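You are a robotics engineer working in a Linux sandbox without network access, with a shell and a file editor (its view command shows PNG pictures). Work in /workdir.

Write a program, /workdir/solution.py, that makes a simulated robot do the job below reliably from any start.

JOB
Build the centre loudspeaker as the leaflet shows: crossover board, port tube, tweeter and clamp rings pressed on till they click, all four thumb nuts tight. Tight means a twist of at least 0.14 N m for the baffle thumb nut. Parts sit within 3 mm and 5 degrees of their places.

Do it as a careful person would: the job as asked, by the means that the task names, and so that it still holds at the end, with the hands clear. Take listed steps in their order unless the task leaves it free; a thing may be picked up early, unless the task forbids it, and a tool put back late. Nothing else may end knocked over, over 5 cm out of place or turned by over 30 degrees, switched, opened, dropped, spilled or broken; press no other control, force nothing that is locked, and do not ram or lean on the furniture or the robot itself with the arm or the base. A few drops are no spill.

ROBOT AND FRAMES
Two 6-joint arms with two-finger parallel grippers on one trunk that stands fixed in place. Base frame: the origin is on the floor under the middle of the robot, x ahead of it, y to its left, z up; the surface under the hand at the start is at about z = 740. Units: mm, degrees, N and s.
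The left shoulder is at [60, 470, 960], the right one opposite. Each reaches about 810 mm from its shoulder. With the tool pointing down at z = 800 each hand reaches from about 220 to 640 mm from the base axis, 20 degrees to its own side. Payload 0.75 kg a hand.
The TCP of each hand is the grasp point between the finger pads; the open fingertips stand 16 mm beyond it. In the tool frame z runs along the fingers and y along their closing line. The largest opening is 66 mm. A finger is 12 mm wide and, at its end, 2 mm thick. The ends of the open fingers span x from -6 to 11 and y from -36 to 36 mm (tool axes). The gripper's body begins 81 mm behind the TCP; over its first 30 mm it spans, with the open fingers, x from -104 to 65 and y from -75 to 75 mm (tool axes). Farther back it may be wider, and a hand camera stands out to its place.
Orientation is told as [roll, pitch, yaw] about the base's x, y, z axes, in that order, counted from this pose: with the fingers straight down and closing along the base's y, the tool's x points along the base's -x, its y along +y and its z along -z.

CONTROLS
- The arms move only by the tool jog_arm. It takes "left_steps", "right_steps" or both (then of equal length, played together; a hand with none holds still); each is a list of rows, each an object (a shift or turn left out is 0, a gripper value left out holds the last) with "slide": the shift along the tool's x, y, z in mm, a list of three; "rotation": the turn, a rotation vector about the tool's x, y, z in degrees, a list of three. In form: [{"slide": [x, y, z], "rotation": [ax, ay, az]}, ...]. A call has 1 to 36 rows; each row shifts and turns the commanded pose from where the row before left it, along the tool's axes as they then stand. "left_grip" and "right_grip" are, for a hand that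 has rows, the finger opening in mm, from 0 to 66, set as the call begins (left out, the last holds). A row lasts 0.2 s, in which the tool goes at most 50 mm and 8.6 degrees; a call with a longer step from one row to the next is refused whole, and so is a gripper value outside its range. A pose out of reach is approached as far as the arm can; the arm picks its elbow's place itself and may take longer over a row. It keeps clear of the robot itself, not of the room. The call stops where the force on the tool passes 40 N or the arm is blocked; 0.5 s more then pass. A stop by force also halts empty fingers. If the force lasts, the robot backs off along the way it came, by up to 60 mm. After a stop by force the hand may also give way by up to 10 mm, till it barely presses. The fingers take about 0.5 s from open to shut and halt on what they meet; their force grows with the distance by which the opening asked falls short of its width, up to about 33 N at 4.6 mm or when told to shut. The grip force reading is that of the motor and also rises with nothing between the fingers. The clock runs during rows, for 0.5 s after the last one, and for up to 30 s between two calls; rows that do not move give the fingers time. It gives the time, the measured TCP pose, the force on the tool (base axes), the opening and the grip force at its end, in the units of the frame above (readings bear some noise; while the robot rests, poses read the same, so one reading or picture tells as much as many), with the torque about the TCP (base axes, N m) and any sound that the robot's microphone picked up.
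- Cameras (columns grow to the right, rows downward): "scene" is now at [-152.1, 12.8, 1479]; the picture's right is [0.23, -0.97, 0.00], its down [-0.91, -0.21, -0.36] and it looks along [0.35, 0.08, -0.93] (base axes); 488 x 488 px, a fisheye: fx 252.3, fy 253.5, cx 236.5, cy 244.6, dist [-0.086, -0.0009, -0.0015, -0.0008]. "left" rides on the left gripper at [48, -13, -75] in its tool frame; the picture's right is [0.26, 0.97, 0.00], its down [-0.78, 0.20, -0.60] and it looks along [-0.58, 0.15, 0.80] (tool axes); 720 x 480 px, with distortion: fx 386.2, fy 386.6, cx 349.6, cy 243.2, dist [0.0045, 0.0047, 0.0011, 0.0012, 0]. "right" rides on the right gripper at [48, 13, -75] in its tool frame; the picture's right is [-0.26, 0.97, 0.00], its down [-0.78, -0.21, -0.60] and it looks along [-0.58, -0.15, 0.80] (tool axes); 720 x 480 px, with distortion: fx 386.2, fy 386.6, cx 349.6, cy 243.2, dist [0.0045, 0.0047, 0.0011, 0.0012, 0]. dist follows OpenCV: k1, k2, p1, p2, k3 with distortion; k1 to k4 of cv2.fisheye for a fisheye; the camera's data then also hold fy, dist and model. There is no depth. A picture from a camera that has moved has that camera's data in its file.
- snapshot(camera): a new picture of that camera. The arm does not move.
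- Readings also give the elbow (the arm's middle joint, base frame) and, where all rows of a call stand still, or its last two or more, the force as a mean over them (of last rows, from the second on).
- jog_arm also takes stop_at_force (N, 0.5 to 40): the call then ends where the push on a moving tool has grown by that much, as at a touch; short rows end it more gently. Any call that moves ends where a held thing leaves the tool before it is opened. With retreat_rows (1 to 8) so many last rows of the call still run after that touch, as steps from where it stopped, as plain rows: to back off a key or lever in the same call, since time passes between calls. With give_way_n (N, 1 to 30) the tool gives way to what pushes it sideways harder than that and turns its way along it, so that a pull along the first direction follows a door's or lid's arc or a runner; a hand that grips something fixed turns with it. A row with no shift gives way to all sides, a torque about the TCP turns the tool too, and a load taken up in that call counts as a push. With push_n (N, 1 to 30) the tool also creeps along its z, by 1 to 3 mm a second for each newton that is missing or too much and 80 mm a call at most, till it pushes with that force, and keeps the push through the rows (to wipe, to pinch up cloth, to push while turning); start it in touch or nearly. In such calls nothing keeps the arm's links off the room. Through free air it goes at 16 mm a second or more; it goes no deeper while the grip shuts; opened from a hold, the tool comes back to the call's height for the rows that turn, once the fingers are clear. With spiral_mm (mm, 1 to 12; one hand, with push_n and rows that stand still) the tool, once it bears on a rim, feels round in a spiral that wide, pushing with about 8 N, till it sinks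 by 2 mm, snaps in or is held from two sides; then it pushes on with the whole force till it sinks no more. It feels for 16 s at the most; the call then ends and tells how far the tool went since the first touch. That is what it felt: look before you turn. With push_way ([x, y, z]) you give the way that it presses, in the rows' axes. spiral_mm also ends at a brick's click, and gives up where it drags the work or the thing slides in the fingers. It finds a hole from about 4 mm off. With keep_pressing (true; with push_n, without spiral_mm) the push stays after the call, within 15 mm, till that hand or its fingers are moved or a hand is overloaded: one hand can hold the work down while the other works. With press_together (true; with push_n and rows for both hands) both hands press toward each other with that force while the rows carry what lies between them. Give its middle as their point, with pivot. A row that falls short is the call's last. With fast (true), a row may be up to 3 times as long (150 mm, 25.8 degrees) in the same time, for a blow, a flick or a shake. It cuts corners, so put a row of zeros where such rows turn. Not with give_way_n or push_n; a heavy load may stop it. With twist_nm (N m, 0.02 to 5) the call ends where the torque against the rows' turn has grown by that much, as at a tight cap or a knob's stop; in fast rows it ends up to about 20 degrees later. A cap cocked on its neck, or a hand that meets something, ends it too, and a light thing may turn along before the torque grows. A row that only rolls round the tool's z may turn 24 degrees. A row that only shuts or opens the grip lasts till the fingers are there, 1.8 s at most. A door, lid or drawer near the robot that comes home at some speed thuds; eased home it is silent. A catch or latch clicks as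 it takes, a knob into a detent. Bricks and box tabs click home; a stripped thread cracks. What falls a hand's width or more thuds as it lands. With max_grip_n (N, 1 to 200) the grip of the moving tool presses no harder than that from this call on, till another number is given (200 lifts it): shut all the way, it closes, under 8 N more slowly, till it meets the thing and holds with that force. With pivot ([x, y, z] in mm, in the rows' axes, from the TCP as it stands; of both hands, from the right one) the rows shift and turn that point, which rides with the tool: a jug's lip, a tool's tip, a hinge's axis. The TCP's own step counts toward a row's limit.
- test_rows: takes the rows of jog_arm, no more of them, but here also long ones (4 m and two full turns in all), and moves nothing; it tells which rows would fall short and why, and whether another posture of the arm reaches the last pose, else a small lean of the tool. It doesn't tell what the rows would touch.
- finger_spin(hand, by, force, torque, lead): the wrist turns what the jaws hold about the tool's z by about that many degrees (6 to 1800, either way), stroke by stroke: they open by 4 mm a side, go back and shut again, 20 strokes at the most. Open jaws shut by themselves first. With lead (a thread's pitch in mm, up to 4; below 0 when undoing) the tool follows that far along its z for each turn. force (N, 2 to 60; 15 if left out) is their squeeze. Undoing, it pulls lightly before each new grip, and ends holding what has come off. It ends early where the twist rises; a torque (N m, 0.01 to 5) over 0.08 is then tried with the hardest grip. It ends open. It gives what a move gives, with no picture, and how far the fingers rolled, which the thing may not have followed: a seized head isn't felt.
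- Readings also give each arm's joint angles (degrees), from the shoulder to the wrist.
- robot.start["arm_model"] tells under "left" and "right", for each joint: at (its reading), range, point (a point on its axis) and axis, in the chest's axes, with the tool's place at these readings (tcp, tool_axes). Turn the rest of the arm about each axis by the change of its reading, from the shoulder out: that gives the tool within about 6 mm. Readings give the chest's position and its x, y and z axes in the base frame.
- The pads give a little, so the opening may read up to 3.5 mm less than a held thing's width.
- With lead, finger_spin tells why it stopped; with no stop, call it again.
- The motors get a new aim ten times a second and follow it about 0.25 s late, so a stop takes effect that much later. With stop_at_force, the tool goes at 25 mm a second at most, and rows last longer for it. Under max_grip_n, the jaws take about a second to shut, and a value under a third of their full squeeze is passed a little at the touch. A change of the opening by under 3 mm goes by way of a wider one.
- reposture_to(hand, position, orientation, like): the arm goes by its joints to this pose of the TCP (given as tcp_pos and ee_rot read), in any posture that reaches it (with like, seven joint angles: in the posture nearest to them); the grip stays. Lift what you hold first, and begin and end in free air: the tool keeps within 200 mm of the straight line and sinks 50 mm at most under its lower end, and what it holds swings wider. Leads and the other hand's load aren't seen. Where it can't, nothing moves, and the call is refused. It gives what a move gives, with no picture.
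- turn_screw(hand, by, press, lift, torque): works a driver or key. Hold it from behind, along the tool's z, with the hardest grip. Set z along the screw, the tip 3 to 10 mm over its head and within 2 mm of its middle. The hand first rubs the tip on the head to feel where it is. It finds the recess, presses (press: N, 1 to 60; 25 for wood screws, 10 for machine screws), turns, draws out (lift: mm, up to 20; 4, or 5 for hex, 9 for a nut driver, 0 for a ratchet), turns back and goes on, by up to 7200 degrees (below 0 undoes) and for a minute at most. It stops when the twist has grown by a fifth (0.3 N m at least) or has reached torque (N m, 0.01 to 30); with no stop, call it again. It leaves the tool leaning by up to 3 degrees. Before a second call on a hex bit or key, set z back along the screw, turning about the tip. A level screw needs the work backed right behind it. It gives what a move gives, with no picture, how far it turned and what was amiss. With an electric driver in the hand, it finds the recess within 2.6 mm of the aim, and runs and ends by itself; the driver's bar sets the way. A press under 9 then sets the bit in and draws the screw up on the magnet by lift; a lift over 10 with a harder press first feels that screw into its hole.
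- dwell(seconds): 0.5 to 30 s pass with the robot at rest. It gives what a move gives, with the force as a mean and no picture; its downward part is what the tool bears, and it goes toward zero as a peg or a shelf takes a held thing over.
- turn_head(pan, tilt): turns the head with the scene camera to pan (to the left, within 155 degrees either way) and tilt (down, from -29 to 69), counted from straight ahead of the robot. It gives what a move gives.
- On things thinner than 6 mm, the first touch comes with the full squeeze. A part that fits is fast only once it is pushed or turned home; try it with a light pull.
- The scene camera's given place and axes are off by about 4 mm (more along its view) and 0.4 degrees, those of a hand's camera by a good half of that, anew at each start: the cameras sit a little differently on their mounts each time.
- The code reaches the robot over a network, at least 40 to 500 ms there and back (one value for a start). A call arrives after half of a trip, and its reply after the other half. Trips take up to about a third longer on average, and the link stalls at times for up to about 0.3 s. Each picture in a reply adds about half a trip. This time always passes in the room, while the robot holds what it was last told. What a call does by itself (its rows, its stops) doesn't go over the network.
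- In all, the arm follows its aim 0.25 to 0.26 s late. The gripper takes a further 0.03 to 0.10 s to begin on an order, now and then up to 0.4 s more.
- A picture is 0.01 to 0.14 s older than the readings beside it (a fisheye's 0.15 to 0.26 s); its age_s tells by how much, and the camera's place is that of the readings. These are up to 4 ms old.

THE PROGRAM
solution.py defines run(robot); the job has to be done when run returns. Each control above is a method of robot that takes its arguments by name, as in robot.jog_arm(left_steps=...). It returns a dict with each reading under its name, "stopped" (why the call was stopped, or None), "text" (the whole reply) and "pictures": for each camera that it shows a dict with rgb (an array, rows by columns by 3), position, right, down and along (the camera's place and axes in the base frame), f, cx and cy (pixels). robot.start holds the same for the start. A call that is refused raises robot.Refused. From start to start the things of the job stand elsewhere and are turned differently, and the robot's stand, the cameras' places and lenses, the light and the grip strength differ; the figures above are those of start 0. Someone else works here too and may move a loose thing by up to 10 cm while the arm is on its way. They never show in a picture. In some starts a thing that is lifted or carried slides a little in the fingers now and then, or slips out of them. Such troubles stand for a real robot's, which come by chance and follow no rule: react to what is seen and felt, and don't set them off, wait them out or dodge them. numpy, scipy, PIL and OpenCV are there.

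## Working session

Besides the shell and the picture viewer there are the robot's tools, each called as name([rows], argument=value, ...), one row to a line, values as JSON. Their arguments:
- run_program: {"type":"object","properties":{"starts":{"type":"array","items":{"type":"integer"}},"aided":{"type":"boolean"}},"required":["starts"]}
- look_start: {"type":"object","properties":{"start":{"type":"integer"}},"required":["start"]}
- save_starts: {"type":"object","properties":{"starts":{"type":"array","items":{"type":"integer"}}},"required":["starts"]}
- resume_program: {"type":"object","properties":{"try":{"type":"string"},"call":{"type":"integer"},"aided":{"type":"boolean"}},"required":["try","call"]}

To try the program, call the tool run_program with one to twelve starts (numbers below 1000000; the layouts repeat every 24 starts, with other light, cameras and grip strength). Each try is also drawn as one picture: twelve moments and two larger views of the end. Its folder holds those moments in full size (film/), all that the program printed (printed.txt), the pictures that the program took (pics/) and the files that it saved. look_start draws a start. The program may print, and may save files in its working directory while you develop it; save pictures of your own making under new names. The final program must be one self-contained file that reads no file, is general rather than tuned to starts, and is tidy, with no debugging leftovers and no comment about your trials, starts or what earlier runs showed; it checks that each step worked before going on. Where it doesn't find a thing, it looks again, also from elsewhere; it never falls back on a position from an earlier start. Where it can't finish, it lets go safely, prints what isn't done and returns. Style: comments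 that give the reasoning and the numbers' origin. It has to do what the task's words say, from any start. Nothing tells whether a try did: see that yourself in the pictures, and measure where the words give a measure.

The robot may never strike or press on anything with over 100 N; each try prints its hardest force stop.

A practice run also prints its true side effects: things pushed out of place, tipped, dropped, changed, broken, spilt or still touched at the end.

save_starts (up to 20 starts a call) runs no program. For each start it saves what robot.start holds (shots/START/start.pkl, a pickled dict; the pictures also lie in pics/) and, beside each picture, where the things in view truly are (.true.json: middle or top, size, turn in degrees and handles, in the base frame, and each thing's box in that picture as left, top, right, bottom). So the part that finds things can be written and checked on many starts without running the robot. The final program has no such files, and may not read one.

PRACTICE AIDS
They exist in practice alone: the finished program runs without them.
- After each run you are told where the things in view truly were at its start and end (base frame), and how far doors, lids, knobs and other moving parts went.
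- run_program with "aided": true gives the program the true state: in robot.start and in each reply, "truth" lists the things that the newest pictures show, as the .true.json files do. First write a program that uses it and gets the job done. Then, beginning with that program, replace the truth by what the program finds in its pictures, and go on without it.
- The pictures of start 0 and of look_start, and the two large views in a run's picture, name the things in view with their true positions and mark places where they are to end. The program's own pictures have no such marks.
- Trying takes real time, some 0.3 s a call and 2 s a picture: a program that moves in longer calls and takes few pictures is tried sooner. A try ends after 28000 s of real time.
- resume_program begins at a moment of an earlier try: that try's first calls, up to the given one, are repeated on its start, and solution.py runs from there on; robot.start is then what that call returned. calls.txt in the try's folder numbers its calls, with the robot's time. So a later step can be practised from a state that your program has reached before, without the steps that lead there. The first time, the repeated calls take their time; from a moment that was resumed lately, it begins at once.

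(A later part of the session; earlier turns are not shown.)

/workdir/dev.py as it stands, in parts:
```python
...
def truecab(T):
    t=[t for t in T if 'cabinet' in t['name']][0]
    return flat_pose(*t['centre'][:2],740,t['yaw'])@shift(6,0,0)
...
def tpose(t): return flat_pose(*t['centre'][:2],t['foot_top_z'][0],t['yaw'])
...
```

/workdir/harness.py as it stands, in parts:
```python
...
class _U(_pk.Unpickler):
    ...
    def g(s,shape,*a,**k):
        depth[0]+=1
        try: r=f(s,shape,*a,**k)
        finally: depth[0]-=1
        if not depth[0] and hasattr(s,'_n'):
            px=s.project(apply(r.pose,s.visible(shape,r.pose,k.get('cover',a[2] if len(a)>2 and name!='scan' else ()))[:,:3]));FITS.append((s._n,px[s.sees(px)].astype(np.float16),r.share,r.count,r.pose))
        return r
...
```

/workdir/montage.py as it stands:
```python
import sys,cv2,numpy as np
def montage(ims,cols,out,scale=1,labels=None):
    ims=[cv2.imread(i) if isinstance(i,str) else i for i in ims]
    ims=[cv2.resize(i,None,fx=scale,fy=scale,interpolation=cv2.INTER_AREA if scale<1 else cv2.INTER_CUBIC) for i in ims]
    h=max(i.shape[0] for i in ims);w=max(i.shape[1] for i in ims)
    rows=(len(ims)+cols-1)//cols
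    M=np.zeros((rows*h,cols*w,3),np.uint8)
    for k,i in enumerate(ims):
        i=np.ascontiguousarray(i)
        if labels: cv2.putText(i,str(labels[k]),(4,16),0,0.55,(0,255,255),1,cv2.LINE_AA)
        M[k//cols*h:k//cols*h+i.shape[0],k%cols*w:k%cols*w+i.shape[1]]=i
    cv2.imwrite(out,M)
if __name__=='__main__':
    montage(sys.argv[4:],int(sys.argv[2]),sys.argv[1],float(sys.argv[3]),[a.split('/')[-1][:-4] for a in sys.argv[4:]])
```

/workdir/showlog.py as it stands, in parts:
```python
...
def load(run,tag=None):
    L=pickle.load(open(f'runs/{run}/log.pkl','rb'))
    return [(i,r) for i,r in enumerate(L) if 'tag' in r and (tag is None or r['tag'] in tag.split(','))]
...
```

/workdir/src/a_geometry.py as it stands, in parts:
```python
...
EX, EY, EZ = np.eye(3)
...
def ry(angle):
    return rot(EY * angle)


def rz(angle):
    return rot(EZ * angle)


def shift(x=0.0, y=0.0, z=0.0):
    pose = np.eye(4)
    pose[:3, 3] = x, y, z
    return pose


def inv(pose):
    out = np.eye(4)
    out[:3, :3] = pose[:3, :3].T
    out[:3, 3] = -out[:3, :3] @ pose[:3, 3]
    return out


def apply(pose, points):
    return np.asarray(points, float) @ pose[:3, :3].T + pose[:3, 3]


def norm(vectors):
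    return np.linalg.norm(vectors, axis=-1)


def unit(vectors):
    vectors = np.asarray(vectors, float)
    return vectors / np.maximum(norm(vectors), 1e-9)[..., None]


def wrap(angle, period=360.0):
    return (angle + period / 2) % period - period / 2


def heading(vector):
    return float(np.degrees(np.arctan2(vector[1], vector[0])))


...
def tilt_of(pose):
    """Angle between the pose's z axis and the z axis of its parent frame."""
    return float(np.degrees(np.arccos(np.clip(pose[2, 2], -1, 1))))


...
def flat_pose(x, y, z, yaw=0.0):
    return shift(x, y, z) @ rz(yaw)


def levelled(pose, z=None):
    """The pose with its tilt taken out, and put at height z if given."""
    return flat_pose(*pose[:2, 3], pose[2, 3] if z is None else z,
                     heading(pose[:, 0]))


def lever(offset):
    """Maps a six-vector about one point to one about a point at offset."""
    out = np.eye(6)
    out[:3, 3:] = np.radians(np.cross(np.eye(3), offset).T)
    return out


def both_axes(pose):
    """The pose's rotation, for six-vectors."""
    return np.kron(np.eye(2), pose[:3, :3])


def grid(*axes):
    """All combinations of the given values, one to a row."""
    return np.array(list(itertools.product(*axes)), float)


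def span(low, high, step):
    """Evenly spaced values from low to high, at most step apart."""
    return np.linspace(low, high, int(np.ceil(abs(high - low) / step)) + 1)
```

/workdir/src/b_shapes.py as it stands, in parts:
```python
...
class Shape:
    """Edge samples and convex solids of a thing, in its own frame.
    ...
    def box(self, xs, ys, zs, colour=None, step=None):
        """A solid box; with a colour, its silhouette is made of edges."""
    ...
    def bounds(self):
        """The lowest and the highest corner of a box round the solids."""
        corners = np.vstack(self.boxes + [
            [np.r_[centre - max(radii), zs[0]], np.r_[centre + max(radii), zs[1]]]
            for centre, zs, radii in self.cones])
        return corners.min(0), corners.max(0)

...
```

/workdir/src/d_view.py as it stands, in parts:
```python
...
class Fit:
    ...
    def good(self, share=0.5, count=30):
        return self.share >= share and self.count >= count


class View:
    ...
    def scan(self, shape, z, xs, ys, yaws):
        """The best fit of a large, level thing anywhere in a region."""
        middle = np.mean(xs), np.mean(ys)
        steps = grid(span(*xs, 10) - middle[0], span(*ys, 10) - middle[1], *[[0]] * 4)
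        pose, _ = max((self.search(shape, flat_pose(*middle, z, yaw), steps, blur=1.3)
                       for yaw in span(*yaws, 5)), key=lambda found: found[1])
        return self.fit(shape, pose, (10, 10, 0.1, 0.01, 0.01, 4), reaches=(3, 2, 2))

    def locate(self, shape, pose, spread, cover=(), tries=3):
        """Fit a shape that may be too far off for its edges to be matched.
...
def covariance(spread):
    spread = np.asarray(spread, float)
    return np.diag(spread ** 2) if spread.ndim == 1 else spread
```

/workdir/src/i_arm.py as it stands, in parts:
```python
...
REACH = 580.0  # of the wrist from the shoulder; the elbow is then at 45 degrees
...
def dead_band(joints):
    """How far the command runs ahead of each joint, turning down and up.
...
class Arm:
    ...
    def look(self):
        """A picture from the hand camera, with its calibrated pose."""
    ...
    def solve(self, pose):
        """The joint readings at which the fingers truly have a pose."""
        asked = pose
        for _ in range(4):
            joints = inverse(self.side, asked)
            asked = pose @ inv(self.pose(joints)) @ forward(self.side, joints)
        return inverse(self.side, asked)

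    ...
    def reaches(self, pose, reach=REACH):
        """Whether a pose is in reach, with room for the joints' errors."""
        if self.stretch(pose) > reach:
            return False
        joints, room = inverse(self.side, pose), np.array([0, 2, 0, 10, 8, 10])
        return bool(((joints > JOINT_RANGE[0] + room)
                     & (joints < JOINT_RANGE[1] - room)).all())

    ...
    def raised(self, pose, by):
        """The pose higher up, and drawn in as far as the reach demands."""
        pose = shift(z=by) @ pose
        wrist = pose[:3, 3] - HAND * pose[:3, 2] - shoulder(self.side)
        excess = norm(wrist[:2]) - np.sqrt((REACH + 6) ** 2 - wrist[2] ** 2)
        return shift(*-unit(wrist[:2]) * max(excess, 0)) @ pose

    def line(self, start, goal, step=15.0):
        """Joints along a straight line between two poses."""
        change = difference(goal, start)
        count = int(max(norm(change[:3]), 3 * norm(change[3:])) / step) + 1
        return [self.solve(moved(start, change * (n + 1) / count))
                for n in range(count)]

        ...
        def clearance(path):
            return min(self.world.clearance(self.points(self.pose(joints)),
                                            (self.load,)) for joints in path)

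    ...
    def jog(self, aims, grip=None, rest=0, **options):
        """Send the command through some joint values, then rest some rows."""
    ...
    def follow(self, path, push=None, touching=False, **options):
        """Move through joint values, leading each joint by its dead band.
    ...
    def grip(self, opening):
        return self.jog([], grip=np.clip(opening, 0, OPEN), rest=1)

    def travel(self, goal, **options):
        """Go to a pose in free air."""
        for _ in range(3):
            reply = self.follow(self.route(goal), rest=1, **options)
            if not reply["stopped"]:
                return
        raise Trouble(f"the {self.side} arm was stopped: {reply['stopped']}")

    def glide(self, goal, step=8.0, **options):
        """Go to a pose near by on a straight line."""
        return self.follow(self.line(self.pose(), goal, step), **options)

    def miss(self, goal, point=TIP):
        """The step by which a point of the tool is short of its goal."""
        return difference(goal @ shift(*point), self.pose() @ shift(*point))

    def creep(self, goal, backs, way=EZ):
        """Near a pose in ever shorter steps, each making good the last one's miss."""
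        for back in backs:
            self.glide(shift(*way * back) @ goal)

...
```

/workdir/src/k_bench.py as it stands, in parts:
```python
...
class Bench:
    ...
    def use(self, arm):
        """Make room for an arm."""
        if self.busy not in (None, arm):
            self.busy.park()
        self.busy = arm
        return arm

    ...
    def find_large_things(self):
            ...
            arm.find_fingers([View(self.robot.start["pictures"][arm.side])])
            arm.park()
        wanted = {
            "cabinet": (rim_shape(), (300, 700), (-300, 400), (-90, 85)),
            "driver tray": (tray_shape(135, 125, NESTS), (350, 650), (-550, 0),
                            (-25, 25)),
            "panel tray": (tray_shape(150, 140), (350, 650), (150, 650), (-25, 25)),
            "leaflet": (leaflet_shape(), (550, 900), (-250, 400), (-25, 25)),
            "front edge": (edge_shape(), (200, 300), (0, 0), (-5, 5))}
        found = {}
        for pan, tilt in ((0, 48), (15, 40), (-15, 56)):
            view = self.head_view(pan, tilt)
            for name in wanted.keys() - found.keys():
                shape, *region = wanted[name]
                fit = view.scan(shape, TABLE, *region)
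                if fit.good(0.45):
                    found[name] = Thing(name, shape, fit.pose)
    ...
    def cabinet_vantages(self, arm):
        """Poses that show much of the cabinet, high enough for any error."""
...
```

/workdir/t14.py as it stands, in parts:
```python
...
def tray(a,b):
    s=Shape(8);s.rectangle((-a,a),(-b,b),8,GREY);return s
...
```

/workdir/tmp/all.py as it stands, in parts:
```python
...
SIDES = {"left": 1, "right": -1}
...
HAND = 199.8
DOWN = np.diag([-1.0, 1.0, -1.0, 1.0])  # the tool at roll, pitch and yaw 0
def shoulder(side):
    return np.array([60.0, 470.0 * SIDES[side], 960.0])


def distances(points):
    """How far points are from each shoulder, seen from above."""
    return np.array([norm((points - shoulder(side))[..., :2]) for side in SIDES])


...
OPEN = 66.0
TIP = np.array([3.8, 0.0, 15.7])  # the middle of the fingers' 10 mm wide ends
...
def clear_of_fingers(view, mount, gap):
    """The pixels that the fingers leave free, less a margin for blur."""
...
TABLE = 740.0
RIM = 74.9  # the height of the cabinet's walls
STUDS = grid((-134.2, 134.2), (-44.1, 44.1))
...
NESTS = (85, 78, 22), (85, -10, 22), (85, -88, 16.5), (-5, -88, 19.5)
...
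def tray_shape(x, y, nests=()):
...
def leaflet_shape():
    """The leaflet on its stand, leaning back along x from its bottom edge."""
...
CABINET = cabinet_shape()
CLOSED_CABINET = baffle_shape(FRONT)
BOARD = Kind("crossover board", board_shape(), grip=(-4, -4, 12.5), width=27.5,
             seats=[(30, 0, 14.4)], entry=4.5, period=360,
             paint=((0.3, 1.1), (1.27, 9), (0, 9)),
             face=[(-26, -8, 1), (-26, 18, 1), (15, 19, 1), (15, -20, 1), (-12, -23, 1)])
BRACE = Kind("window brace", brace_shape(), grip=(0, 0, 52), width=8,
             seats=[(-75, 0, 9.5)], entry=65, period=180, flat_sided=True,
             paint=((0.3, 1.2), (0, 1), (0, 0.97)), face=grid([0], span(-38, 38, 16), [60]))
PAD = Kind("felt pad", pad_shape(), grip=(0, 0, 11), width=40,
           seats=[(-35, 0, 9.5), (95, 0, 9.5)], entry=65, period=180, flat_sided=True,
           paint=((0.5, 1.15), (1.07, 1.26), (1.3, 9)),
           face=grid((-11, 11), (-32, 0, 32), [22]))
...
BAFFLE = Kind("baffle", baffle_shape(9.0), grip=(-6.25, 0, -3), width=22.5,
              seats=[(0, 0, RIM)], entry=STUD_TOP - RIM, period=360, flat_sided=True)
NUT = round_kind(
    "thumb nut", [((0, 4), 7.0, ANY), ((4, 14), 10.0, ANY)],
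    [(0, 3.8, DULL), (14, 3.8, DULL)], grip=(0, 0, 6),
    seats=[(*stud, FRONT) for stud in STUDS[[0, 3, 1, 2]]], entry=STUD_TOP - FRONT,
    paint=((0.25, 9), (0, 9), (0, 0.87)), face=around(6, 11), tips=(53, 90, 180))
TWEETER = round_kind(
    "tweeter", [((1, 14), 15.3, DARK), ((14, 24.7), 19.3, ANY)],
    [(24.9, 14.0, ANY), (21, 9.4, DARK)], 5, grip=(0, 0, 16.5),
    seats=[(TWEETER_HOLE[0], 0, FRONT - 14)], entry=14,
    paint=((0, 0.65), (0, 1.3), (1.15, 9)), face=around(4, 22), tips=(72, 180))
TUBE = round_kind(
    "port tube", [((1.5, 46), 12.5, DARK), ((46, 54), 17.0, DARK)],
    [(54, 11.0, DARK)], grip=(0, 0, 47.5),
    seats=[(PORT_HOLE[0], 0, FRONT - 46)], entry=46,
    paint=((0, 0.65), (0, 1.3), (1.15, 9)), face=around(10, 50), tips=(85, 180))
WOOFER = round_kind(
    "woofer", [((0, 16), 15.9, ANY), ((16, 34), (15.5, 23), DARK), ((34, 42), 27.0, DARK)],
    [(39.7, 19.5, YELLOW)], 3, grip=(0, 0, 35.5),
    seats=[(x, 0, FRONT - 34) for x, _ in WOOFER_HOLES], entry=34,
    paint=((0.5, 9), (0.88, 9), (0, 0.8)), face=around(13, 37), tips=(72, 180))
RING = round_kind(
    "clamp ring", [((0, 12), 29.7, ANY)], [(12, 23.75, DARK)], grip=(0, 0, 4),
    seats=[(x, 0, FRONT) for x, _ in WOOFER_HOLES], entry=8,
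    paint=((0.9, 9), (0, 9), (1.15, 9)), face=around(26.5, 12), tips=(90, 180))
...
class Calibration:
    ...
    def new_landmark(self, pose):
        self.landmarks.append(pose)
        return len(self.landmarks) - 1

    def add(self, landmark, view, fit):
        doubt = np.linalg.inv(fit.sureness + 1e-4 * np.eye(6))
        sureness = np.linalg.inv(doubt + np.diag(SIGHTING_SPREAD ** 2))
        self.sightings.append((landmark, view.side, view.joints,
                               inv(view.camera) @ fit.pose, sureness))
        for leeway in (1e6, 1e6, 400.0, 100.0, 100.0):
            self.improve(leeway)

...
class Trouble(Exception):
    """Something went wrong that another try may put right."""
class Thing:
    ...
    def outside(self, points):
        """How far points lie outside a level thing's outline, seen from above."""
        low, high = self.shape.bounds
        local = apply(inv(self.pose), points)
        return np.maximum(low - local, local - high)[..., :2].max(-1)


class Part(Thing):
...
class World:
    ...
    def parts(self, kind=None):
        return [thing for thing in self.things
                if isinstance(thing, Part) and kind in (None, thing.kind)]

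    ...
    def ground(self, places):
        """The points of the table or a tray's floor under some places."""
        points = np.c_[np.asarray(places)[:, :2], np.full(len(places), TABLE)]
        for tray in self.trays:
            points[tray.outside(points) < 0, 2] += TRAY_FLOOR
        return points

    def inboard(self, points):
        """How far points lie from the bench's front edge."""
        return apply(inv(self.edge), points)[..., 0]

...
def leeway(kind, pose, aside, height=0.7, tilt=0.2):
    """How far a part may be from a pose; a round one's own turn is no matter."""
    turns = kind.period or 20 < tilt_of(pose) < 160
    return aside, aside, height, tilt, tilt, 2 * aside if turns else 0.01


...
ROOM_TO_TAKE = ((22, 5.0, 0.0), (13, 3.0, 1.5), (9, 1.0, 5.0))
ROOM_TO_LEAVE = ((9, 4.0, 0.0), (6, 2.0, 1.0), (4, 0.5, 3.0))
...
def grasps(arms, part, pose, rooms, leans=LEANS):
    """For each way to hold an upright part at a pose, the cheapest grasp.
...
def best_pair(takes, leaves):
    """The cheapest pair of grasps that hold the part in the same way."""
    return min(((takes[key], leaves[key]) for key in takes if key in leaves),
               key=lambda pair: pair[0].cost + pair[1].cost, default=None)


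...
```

```bash
cd /workdir && sed -i 's/(edge_shape(), (200, 300), (0, 0), (-5, 5))/(edge_shape(), (170, 390), (0, 0), (-5, 5))/' src/k_bench.py && python3 - <<'E'
p='src/d_view.py';s=open(p).read()
s=s.replace('''        return self.fit(shape, pose, (10, 10, 0.1, 0.01, 0.01, 4), reaches=(3, 2, 2))''','''        return self.locate(shape, pose, (6, 6, 0.1, 0.01, 0.01, 2))''')
open(p,'w').write(s)
E
cat > src/l_handling.py <<'E'
# ----------------------------------------------------------------------------
# Picking parts up and putting them down on the bench.
# ----------------------------------------------------------------------------


class Lost(Trouble):
    """A part is not where it was believed to be."""

    def __init__(self, part, how):
        super().__init__(f"the {part.name} {how}")
        self.part = part


class Handling(Bench):
    def watch(self, arm, part, aside):
        """Bring a loose part's pose up to date from a new picture."""
        fit = arm.look().locate(part.kind.shape, part.pose,
                                leeway(part.kind, part.pose, aside), self.world.cover(part))
        if not fit.good(0.5):
            raise Lost(part, "is no longer where it lay")
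        part.pose = fit.pose

    def pick(self, part, grasp):
        """Take a part, looking at it on the way, and lift it."""
        arm = self.use(grasp.arm)
        hold = inv(grasp.tool) @ part.pose
        arm.travel(arm.backed(grasp.tool, 60), grip=OPEN)
        self.watch(arm, part, 3)
        arm.glide(arm.backed(part.pose @ inv(hold), 26), grip=grasp.gap)
        self.watch(arm, part, 1)
        tool = part.pose @ inv(hold)
        arm.creep(tool, (15, 5, 1.5, 0), -tool[:3, 2])
        height = arm.miss(tool)[2]
        arm.grip(0)
        self.views = []
        # The fingers centre the part between them; the rest of the miss stays.
        slip = apply(inv(arm.pose()), apply(tool, TIP)) - TIP
        arm.load, arm.hold = part, shift(slip[0], 0, slip[2]) @ hold
        if not arm.holds():
            self.let_go(arm, grasp.gap)
            raise Trouble(f"the fingers did not get the {part.name}")
        arm.glide(arm.raised(arm.pose(), 35), 6)
        self.check_hold(arm)

    def check_hold(self, arm):
        """See how the part sits in the fingers now, and return the picture."""
        part, view = arm.load, arm.look()
        tool = arm.pose()
        pose = tool @ arm.hold
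        # It slides along the pads, and turns most easily about the closing line.
        carry = lever(pose[:3, 3] - apply(tool, TIP)) @ both_axes(tool)
        for scale in (1, 3):
            spread = covariance(scale * np.array([1.2, 0.5, 1.2, 0.8, 2.0, 1.0]))
            fit = view.locate(part.kind.shape, pose, carry @ spread @ carry.T)
            if fit.good(0.6):
                break
        if not arm.holds():
            arm.load = None
            raise Lost(part, "slipped out of the fingers")
        if fit.good(0.4):
            part.pose, arm.hold = fit.pose, inv(tool) @ fit.pose
        return view

    def let_go(self, arm, gap, back=30):
        """Take the weight off the fingers, open them and draw back."""
        arm.ease()
        arm.load = None
        arm.grip(gap)
        arm.glide(arm.backed(arm.pose(), back), 6)

    def put_down(self, arm, pose, gap):
        """Set the held part down on the bench."""
        part = arm.load
        arm.travel(shift(z=25) @ pose @ inv(arm.hold))
        self.check_hold(arm)
        tool = pose @ inv(arm.hold)
        arm.creep(tool, (8, 3))
        arm.glide(shift(z=-2.5) @ tool, 2, push=0)
        self.let_go(arm, gap)
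        part.pose = pose
        self.watch(arm, part, 2)

    def spots(self, part, takes, wish):
        """Free places for a part and the grasps that get it there, best first.

        wish gives the cost of places for what is to come after.
        """
        sides = sorted(tray.pose[1, 3] for tray in self.world.trays)
        points = self.world.ground(grid(span(240, 660, 15), span(sides[0] - 100,
                                                                 sides[1] + 100, 15)))
        radius = norm(part.shape.samples[:, :2]).max()
        room = self.world.inboard(points) - 20
        for thing in self.world.things:
            if thing in self.world.trays:
                room = np.minimum(room, np.abs(thing.outside(points)) + 8)
                for centre, _, radii in thing.shape.cones:
                    room = np.minimum(room, 8 - radii[0] + norm(
                        apply(inv(thing.pose), points)[:, :2] - centre))
            elif thing is not part:
                room = np.minimum(room, thing.outside(points) - thing.shape.bounds[1][2] / 8)
        room -= radius
        apart = distances(points)[[any(key[0] == side for key in takes) for side in SIDES]]
        cost = (lean_for(apart.min(0, initial=999)) / 8 + wish(points)
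                - np.minimum(room, 40) / 12 + norm(points - part.middle) / 200)
        tried = []
        for n in np.argsort(cost):
            if room[n] > 13 and all(norm(points[n] - other) > 25 for other in tried):
                tried.append(points[n])
                yield points[n]
            if len(tried) == 25:
                return

    def move_aside(self, part, wish):
        """Carry an upright part to a better place; False if there is no way."""
        takes = grasps(self.arms, part, part.pose, ROOM_TO_TAKE)
        arms = {grasp.arm for grasp in takes.values()}
        for point in self.spots(part, takes, wish) if takes else ():
            for turn in (0, 45, -45, 90)[:4 if part.kind.period else 1]:
                pose = flat_pose(*point, heading(part.pose[:, 0]) + turn)
                pair = best_pair(takes, grasps(arms, part, pose, ROOM_TO_LEAVE[:1]))
                if pair:
                    take, leave = pair
                    pose = leave.tool @ inv(take.tool) @ part.pose
                    self.pick(part, take)
                    self.put_down(take.arm, pose, leave.gap)
                    return True
        return False


def lean_for(distance):
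    """About how far a hand must lean to reach that far from its shoulder."""
    return np.maximum(distance - (REACH - 30), 0) / np.radians(HAND)


def near(side):
    """A wish for places where that arm can take a part with its hand upright."""
    return lambda points: lean_for(norm((points - shoulder(side))[:, :2])) / 4


E
cat > src/m_cabinet.py <<'E'
# ----------------------------------------------------------------------------
# Drawing the cabinet near. The nuts can only be spun with the hand upright,
# and the cabinet often stands too far back for that.
# ----------------------------------------------------------------------------

UPRIGHT_REACH = 560.0  # from the shoulder, seen from above, at the studs' height
FOOTPRINT = np.array([(x, y, 0) for x in span(-145, 145, 37) for y in (-55, 55)]
                     + [(x, y, 0) for x in (-145, 145) for y in (-27, 0, 27)], float)
OUTLINE = Shape()
OUTLINE.box((-157, 145), (-55, 55), (0, 1))


def placed(places, points):
    """Points of the cabinet for many of its places (x, y, yaw) at once."""
    points = np.asarray(points, float)
    flat = (places[:, :1] + 1j * places[:, 1:2] + np.exp(1j * np.radians(places[:, 2:]))
            * (points[:, 0] + 1j * points[:, 1]))
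    return np.stack([flat.real, flat.imag, np.full(flat.shape, TABLE)], -1)


def place_of(pose):
    return np.array([*pose[:2, 3], heading(pose[:, 0])])


def pose_of(place):
    return flat_pose(*place[:2], TABLE, place[2])


def slide_length(change):
    """How far the cabinet's ends go in a change of its place."""
    return norm(change[..., :2]) + 145 * np.abs(np.radians(wrap(change[..., 2])))


class Workplace(Handling):
    def find_cabinet(self, view, aside=1.5):
        """Bring the cabinet's pose, and that of all fitted to it, up to date."""
        closed = any(part.seat is not None for part in self.world.parts(BAFFLE))
        cover = self.world.cover(self.cabinet, *self.world.parts(BAFFLE) * closed)
        for spread in (aside, 4 * aside):
            fit = view.locate(CLOSED_CABINET if closed else CABINET,
                              levelled(self.cabinet.pose, TABLE),
                              (spread, spread, 0.4, 0.1, 0.1, spread / 3), cover)
            if fit.good(0.55, 60):
                self.cabinet.pose = fit.pose
                for part in self.world.parts():
                    if part.seat is not None:
                        part.pose = fit.pose @ part.seat
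                return fit
        return None

    def strain(self, places):
        """A cost of how hard the job is to reach with the cabinet at places."""
        def cost(distance, limit):
            return ((np.maximum(distance - limit + 45, 0) / 30) ** 2
                    + np.maximum(distance - limit, 0)).sum(-1)

        # The hand may lean a little for all but the nuts. The baffle and the
        # brace have to go in by the hand that takes them from their tray.
        own = distances(self.world.parts(BAFFLE)[0].middle).argmin()
        return (cost(distances(placed(places, STUDS)).min(0), UPRIGHT_REACH)
                + cost(distances(placed(places, [(-75, 0), (-6, 0)]))[own],
                       UPRIGHT_REACH + 25)
                + cost(distances(placed(places, [(-35, 0), (26, 0), (95, 0)])).min(0),
                       UPRIGHT_REACH + 20))

    def room_round(self, places):
        """How far the cabinet would be from the trays, the leaflet and the edge."""
        points = placed(places, FOOTPRINT)
        fixed = [thing.outside(points) for thing in self.world.things
                 if thing is not self.cabinet and not isinstance(thing, Part)]
        return np.min(fixed + [self.world.inboard(points) + 8], axis=(0, 2))

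    def in_the_way(self, places):
        """For each place, which loose parts the cabinet would come too near."""
        points = placed(places, grid(span(-152, 140, 25), span(-50, 50, 25)))
        return np.array([norm((points - part.middle)[..., :2]).min(1)
                         < norm(part.shape.samples[:, :2]).max() + 20
                         for part in self.world.parts()
                         if part.kind not in (BAFFLE, BRACE)]).T

    def plan_slide(self):
        """The places through which to slide the cabinet to the best one."""
        start = place_of(self.cabinet.pose)
        places = start + grid(np.arange(-300, 31, 6), np.arange(-200, 201, 8),
                              np.arange(-120, 121, 6))
        least = min(12.0, self.room_round(start[None])[0] - 1)
        places = places[self.room_round(places) >= least]
        costs = (self.strain(places) + np.abs(places - start)[:, 2] / 20
                 + np.minimum(slide_length(places - start) / 20, 2)
                 + np.maximum(12 - self.room_round(places), 0) / 4)
        order = np.argsort(costs)[:600]
        places, costs = places[order], costs[order]
        costs += 0.7 * np.any([self.in_the_way(start + share * (places - start))
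                               for share in (0.33, 0.67, 1)], axis=0).sum(1)
        for goal in places[np.argsort(costs)]:
            count = int(slide_length(goal - start) // 10) + 1
            shares = np.linspace(0, 1, count + 1)[:, None]
            for bulge in sorted(grid((0, 25, 50), span(-60, 60, 15), [0]), key=norm):
                path = start + shares * (goal - start) + np.sin(np.pi * shares) * bulge
                if self.room_round(path).min() >= least - 3:
                    return path
        return start[None]

    def wall_grasp(self, path):
        """A grasp on a wall, and through how many of the places it can go."""
        way = apply(inv(pose_of(path[0])), pose_of(path[min(8, len(path) - 1)])[:3, 3])
        walls = [(x, y, 0) for x in (-108, -45, -20, 0, 25, 50, 75, 100) for y in (-50.6, 50.6)]
        walls += [(x, 0, 90) for x in (-140.7, 140.7)]
        options = []
        for arm, (x, y, yaw), turn, lean in itertools.product(
                self.arms, walls, (0, 180), (0, 12, -12, 24, -24, 34)):
            grasp = shift(x, y, RIM - 16) @ rz(yaw + turn) @ ry(lean) @ DOWN @ shift(*-TIP)
            tools = list(itertools.takewhile(
                lambda tool: arm.reaches(tool, REACH - 8),
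                (pose_of(place) @ grasp for place in path)))
            if len(tools) > 1:
                # The fingers bear least twist on the line of the pull.
                twist = abs(np.cross((x, y, 0), unit(way))[2]) + 0.3 * np.hypot(x, y)
                options.append((twist / 25 + abs(lean) / 15 + 8 * (1 - len(tools) / len(path))
                                + max(map(arm.effort, tools)) / 2, arm, tools))
        for _, arm, tools in sorted(options, key=lambda option: option[0]):
            if min(self.world.clearance(arm.points(tool, 36, 8.0), (self.cabinet,))
                   for tool in tools) > 0:
                return arm, tools[0], len(tools)
        raise Trouble("no hand gets hold of the cabinet")

    def slide(self, path):
        """Grip a wall and slide the cabinet along as much of a path as can be."""
        arm, tool, count = self.wall_grasp(path)
        hold = inv(tool) @ pose_of(path[0])
        self.use(arm).travel(arm.backed(tool, 45), grip=36)
        self.find_cabinet(arm.look())
        arm.creep(self.cabinet.pose @ inv(hold), (20, 5, 0), -tool[:3, 2])
        arm.grip(0)
        self.views = []
        for places in np.array_split(path[1:count], count // 5 + 1):
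            hold = inv(arm.pose()) @ self.cabinet.pose
            reply = arm.follow([arm.solve(pose_of(place) @ inv(hold)) for place in
                                np.linspace(place_of(self.cabinet.pose) * (1, 1, 0) + EZ * (
                                    places[0, 2] + wrap(heading(self.cabinet.pose[:, 0]) - places[0, 2])),
                                    places[-1], 2 * len(places) + 1)[1:]], touching=True, rest=1)
            self.cabinet.pose = levelled(arm.pose() @ hold, TABLE)
            if not self.find_cabinet(arm.look(), 4) or reply["stopped"]:
                break
        self.let_go(arm, 36, 45)

    def measure_cabinet(self, views=2):
        """Find the cabinet afresh with both hands, which refines their calibration."""
        landmark = None
        for arm in sorted(self.arms, key=lambda arm: arm is not self.busy):
            poses = self.cabinet_vantages(arm)
            for n in self.dice.permutation(len(poses))[:views]:
                self.use(arm).travel(poses[n], grip=OPEN)
                view = arm.look()
                fit = self.find_cabinet(view, 3)
                if fit:
                    if landmark is None:
                        landmark = self.calibration.new_landmark(levelled(fit.pose, TABLE))
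                    self.calibration.add(landmark, view, fit)
        if landmark is None:
            raise Trouble("the cabinet is not where it should be")

    def draw_near(self):
        """Clear the way and slide the cabinet to where all of it is in reach."""
        path = self.plan_slide()
        if slide_length(path[-1] - path[0]) < 1:
            return
        ghosts = [Thing("way", OUTLINE, pose_of(place)) for place in path[::-3]]
        loose = [part for part in self.world.parts() if part.kind not in (BAFFLE, BRACE)]
        waiting = list(itertools.compress(loose, self.in_the_way(path[1:]).any(0)))
        self.world.things += ghosts
        try:
            for _ in range(2):
                for part in sorted(waiting, key=lambda part: -part.kind.top):
                    seats = placed(path[-1:], [seat[:2, 3] for seat in part.kind.seats])[0]
                    seat = seats[norm(seats - part.middle).argmin()]
                    if self.move_aside(part, near(list(SIDES)[distances(seat).argmin()])):
                        waiting.remove(part)
        finally:
            self.world.things = [thing for thing in self.world.things if thing not in ghosts]
        for _ in range(5):
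            path = path[slide_length(path - place_of(self.cabinet.pose)).argmin():]
            if len(path) < 2:
                break
            path[0] = place_of(self.cabinet.pose)
            self.slide(path)
        self.measure_cabinet()


E
python3 - <<'E'
p='src/i_arm.py';s=open(p).read()
s=s.replace('''    def line(self, start''','''    def backed(self, pose, by):
        """The pose drawn back along the fingers."""
        return self.raised(pose @ shift(z=-by), 0)

    def line(self, start''')
s=s.replace('''    def travel(self''','''    def holds(self):
        """Whether the opening fits the load; the pads give by up to 3.5 mm."""
        return -5.5 < self.gap - self.load.kind.width < 3.5

    def ease(self):
        """Unwind the joints' springs, so that the hand presses on nothing."""
        self.jog([self.joints + np.mean(dead_band(self.joints), axis=0)])

    def travel(self''')
open(p,'w').write(s)
E
cat > t25.py <<'E'
from dev import *
LAY=pickle.load(open('tmp/layouts.pkl','rb'));NM={'board':BOARD,'brace':BRACE,'pad':PAD,'nut':NUT,'tweeter':TWEETER,'tube':TUBE,'woofer':WOOFER,'ring':RING,'front':BAFFLE}
class Rb: pass
def make(st,cls):
    r=Rb();r.start=pickle.load(open(f'shots/{st}/start.pkl','rb'));b=cls(r);T=LAY[st];g=lambda n:[t for t in T if n in t['name']];P=lambda t,a=0:flat_pose(*t['centre'][:2],740,t['yaw']+a);W=b.world
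    pan=P(g('panel')[0],90) if g('panel') else P(g('front')[0])@shift(0,-75);dr=P(g('driver')[0],90) if g('driver') else shift(round((pan[0,3]-430)/50)*50+420,round((pan[1,3]-395)/50)*50-240,740)
    W.trays=[Thing('d',tray_shape(135,125,NESTS),dr),Thing('p',tray_shape(150,140),pan)];b.cabinet=Thing('cab',CABINET,truecab(T));W.edge=shift(round((dr[0,3]-420)/50)*50+230,0,740)
    W.things=W.trays+[b.cabinet,Thing('l',leaflet_shape(),shift(W.edge[0,3]+460,pan[1,3]-330,740))]+[Part(K,tpose(t)) for n,K in NM.items() for t in g(n) if 'foot_top_z' in t];b.world.edge
    for a in b.arms:a.sample.free=clear_of_fingers(a.sample,a.mount,66)
    return b
if __name__=='__main__':
  for st in range(24):
    b=make(st,Workplace);t0=time.time();p=b.plan_slide();t1=time.time()
    try: arm,tool,n=b.wall_grasp(p);w=(arm.side,n,len(p),apply(inv(b.cabinet.pose)@tool,TIP)[:2].round(),round(180-tilt_of(tool)))
    except Trouble: w=None
    print(st,'e%d'%b.world.edge[0,3],p[0].round(),p[-1].round(),'strain %.1f'%b.strain(p[-1:])[0],distances(placed(p[-1:],STUDS)).min(0).max().round(),'way',b.in_the_way(p).any(0).sum(),*w or '-','%.1f'%(t1-t0),end=' ')
    b.cabinet.pose=pose_of(p[-1]);b.world.things=[t for t in b.world.things if not isinstance(t,Part) or t.kind in(BAFFLE,BRACE)]
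    for K in (BOARD,BRACE,BAFFLE):
        part=(b.world.parts(K) or [Part(K,shift(0,0,0))])[0];L=grasps(b.arms,part,b.cabinet.pose@K.seats[0],ROOM_TO_LEAVE);pr=best_pair(grasps(b.arms,part,part.pose,ROOM_TO_TAKE) if K is not BOARD else L,L)
        print(pr and '%s%d/%.0f'%(pr[1].arm.side[0],round(180-tilt_of(pr[1].tool)),pr[1].cost),end=' ')
    print()
E
OMP_NUM_THREADS=1 python3 t25.py
```

```text
0 e330 [542. 108. -90.] [392.  92. -90.] strain 14.5 570.0 way 3 left 17 17 [ -0. -51.] 0 0.9 l0/0 l0/0 l0/0 
1 e280 [495.  60. -90.] [339.  60. -90.] strain 0.0 511.0 way 3 left 17 17 [  0. -51.] 12 0.8 l0/0 l0/0 l0/0 
2 e280 [ 487.  -57. -167.] [355.   7. -95.] strain 0.0 484.0 way 3 right 34 34 [-20.  51.] 24 0.8 r0/1 l0/0 l0/2 
3 e280 [ 556.   14. -111.] [ 376.   38. -105.] strain 0.3 503.0 way 3 right 21 21 [ 50. -51.] 24 1.0 l0/2 l0/0 l0/1 
4 e280 [508. 140. -88.] [346. 196. -88.] strain 0.2 527.0 way 3 left 19 19 [-20. -51.] 0 0.9 l0/0 l0/0 l0/0 
5 e280 [533.  90.  88.] [347.  74.  88.] strain 0.2 523.0 way 3 left 20 20 [-0. 51.] 12 0.9 l0/0 l0/2 l0/0 
6 e280 [504.  91.  91.] [342.  75.  91.] strain 0.2 527.0 way 3 left 18 18 [-0. 51.] 0 0.9 l0/0 l0/2 l0/0 
7 e280 [505. 156. -89.] [343. 196. -89.] strain 0.1 524.0 way 4 left 18 18 [-20. -51.] 0 0.9 l0/0 l0/0 l0/0 
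8 e230 [450.  64. -90.] [294.  80. -90.] strain 0.0 500.0 way 4 left 17 17 [ -0. -51.] 0 0.8 l0/0 l0/0 l0/0 
9 e280 [544.  22. -61.] [352.   6. -85.] strain 0.0 490.0 way 3 left 27 27 [-20. -51.] 24 1.0 r0/1 l0/0 l0/2 
10 e280 [484.  62. -94.] [352.  54. -94.] strain 0.0 506.0 way 4 left 15 15 [  0. -51.] 0 1.0 l0/1 l0/0 l0/0 
11 e230 [419. 127. -31.] [383. 215.  -1.] strain 1.1 547.0 way 0 left 19 19 [-45.  51.] 0 1.0 l0/0 l0/0 l0/0 
12 e230 [450.  14. -90.] [294.  -2. -90.] strain 0.0 438.0 way 2 left 17 17 [ -0. -51.] 12 1.0 r0/0 l0/0 l0/1 
13 e280 [598. 113. -93.] [352.  97. -93.] strain 1.0 542.0 way 4 left 26 26 [ -0. -51.] 24 1.0 l0/0 l0/0 l0/0 
14 e230 [450. -36. -90.] [294. -12. -90.] strain 0.0 445.0 way 3 right 17 17 [ -0. -51.] 0 1.0 r0/0 l0/0 l0/1 
15 e230 [450.  64. -90.] [294.  48. -90.] strain 0.0 474.0 way 3 left 17 17 [ -0. -51.] 0 1.0 l0/0 l0/0 l0/0 
16 e280 [528.  55. -86.] [354.  47. -86.] strain 0.0 520.0 way 5 left 19 19 [  0. -51.] 12 1.0 l0/1 l0/0 l0/0 
17 e280 [391. 138.  50.] [403. 106.  62.] strain 0.8 540.0 way 0 left 8 8 [25. 51.] 0 0.9 l0/0 l0/1 l0/0 
18 e330 [552. -37.  -9.] [402.  43. -93.] strain 1.5 534.0 way 1 left 40 40 [-108.   51.] 12 0.9 l0/3 l0/0 l0/2 
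19 e280 [500. 164. -90.] [344. 196. -90.] strain 0.1 524.0 way 3 left 17 17 [  0. -51.] 0 0.8 l0/0 l0/0 l0/0 
20 e230 [450.  14. -90.] [294.  -2. -90.] strain 0.0 438.0 way 2 left 17 17 [ -0. -51.] 12 1.0 r0/0 l0/0 l0/1 
21 e280 [549. 148. -93.] [351. 188. -93.] strain 0.3 531.0 way 4 left 22 22 [-20. -51.] 0 1.1 l0/0 l0/0 l0/0 
22 e230 [487.   6. -88.] [379.  46. -88.] strain 0.6 531.0 way 3 left 13 13 [-20. -51.] 12 1.1 l0/2 l0/0 l0/1 
23 e280 [498.  34.   8.] [360.   2. -82.] strain 0.1 500.0 way 3 left 38 38 [-141.    0.] 0 1.0 r0/1 l0/0 l0/2 
```

```bash
cd /workdir; ls; ls src runs | head -80; wc -l src/*
```

```text
base0.py
build.py
dev.py
exp1.py
exp2.py
harness.py
kinsim.py
montage.py
pics
replay.py
runs
shots
showlog.py
solution.py
src
start0
t1.py
t10.py
t11.py
t12.py
t13.py
t14.py
t15.py
t16.py
t16b.py
t17.py
t18.py
t19.py
t2.py
t20.py
t21.py
t22.py
t23.py
t23b.py
t24.py
t25.py
t3.py
t4.py
t5.py
t6.py
t7.py
t8.py
t9.py
tmp
runs:
003_start1
004_start0
005_start12
005_start15
005_start8
006_start12
006_start15
007_start0
007_start1
007_start10
007_start11
007_start2
007_start3
007_start4
007_start5
007_start6
007_start7
007_start8
007_start9
008_start15
009_start12
009_start13
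009_start15
009_start17
009_start18
009_start8
010_start0
010_start1
010_start4

src:
a_geometry.py
b_shapes.py
c_kinematics.py
d_view.py
e_gripper.py
f_parts.py
g_calibration.py
h_world.py
i_arm.py
j_grasps.py
k_bench.py
l_handling.py
m_cabinet.py
  135 src/a_geometry.py
  164 src/b_shapes.py
   74 src/c_kinematics.py
  297 src/d_view.py
   62 src/e_gripper.py
  228 src/f_parts.py
   86 src/g_calibration.py
  139 src/h_world.py
  285 src/i_arm.py
   63 src/j_grasps.py
  221 src/k_bench.py
  139 src/l_handling.py
  189 src/m_cabinet.py
 2082 total
```

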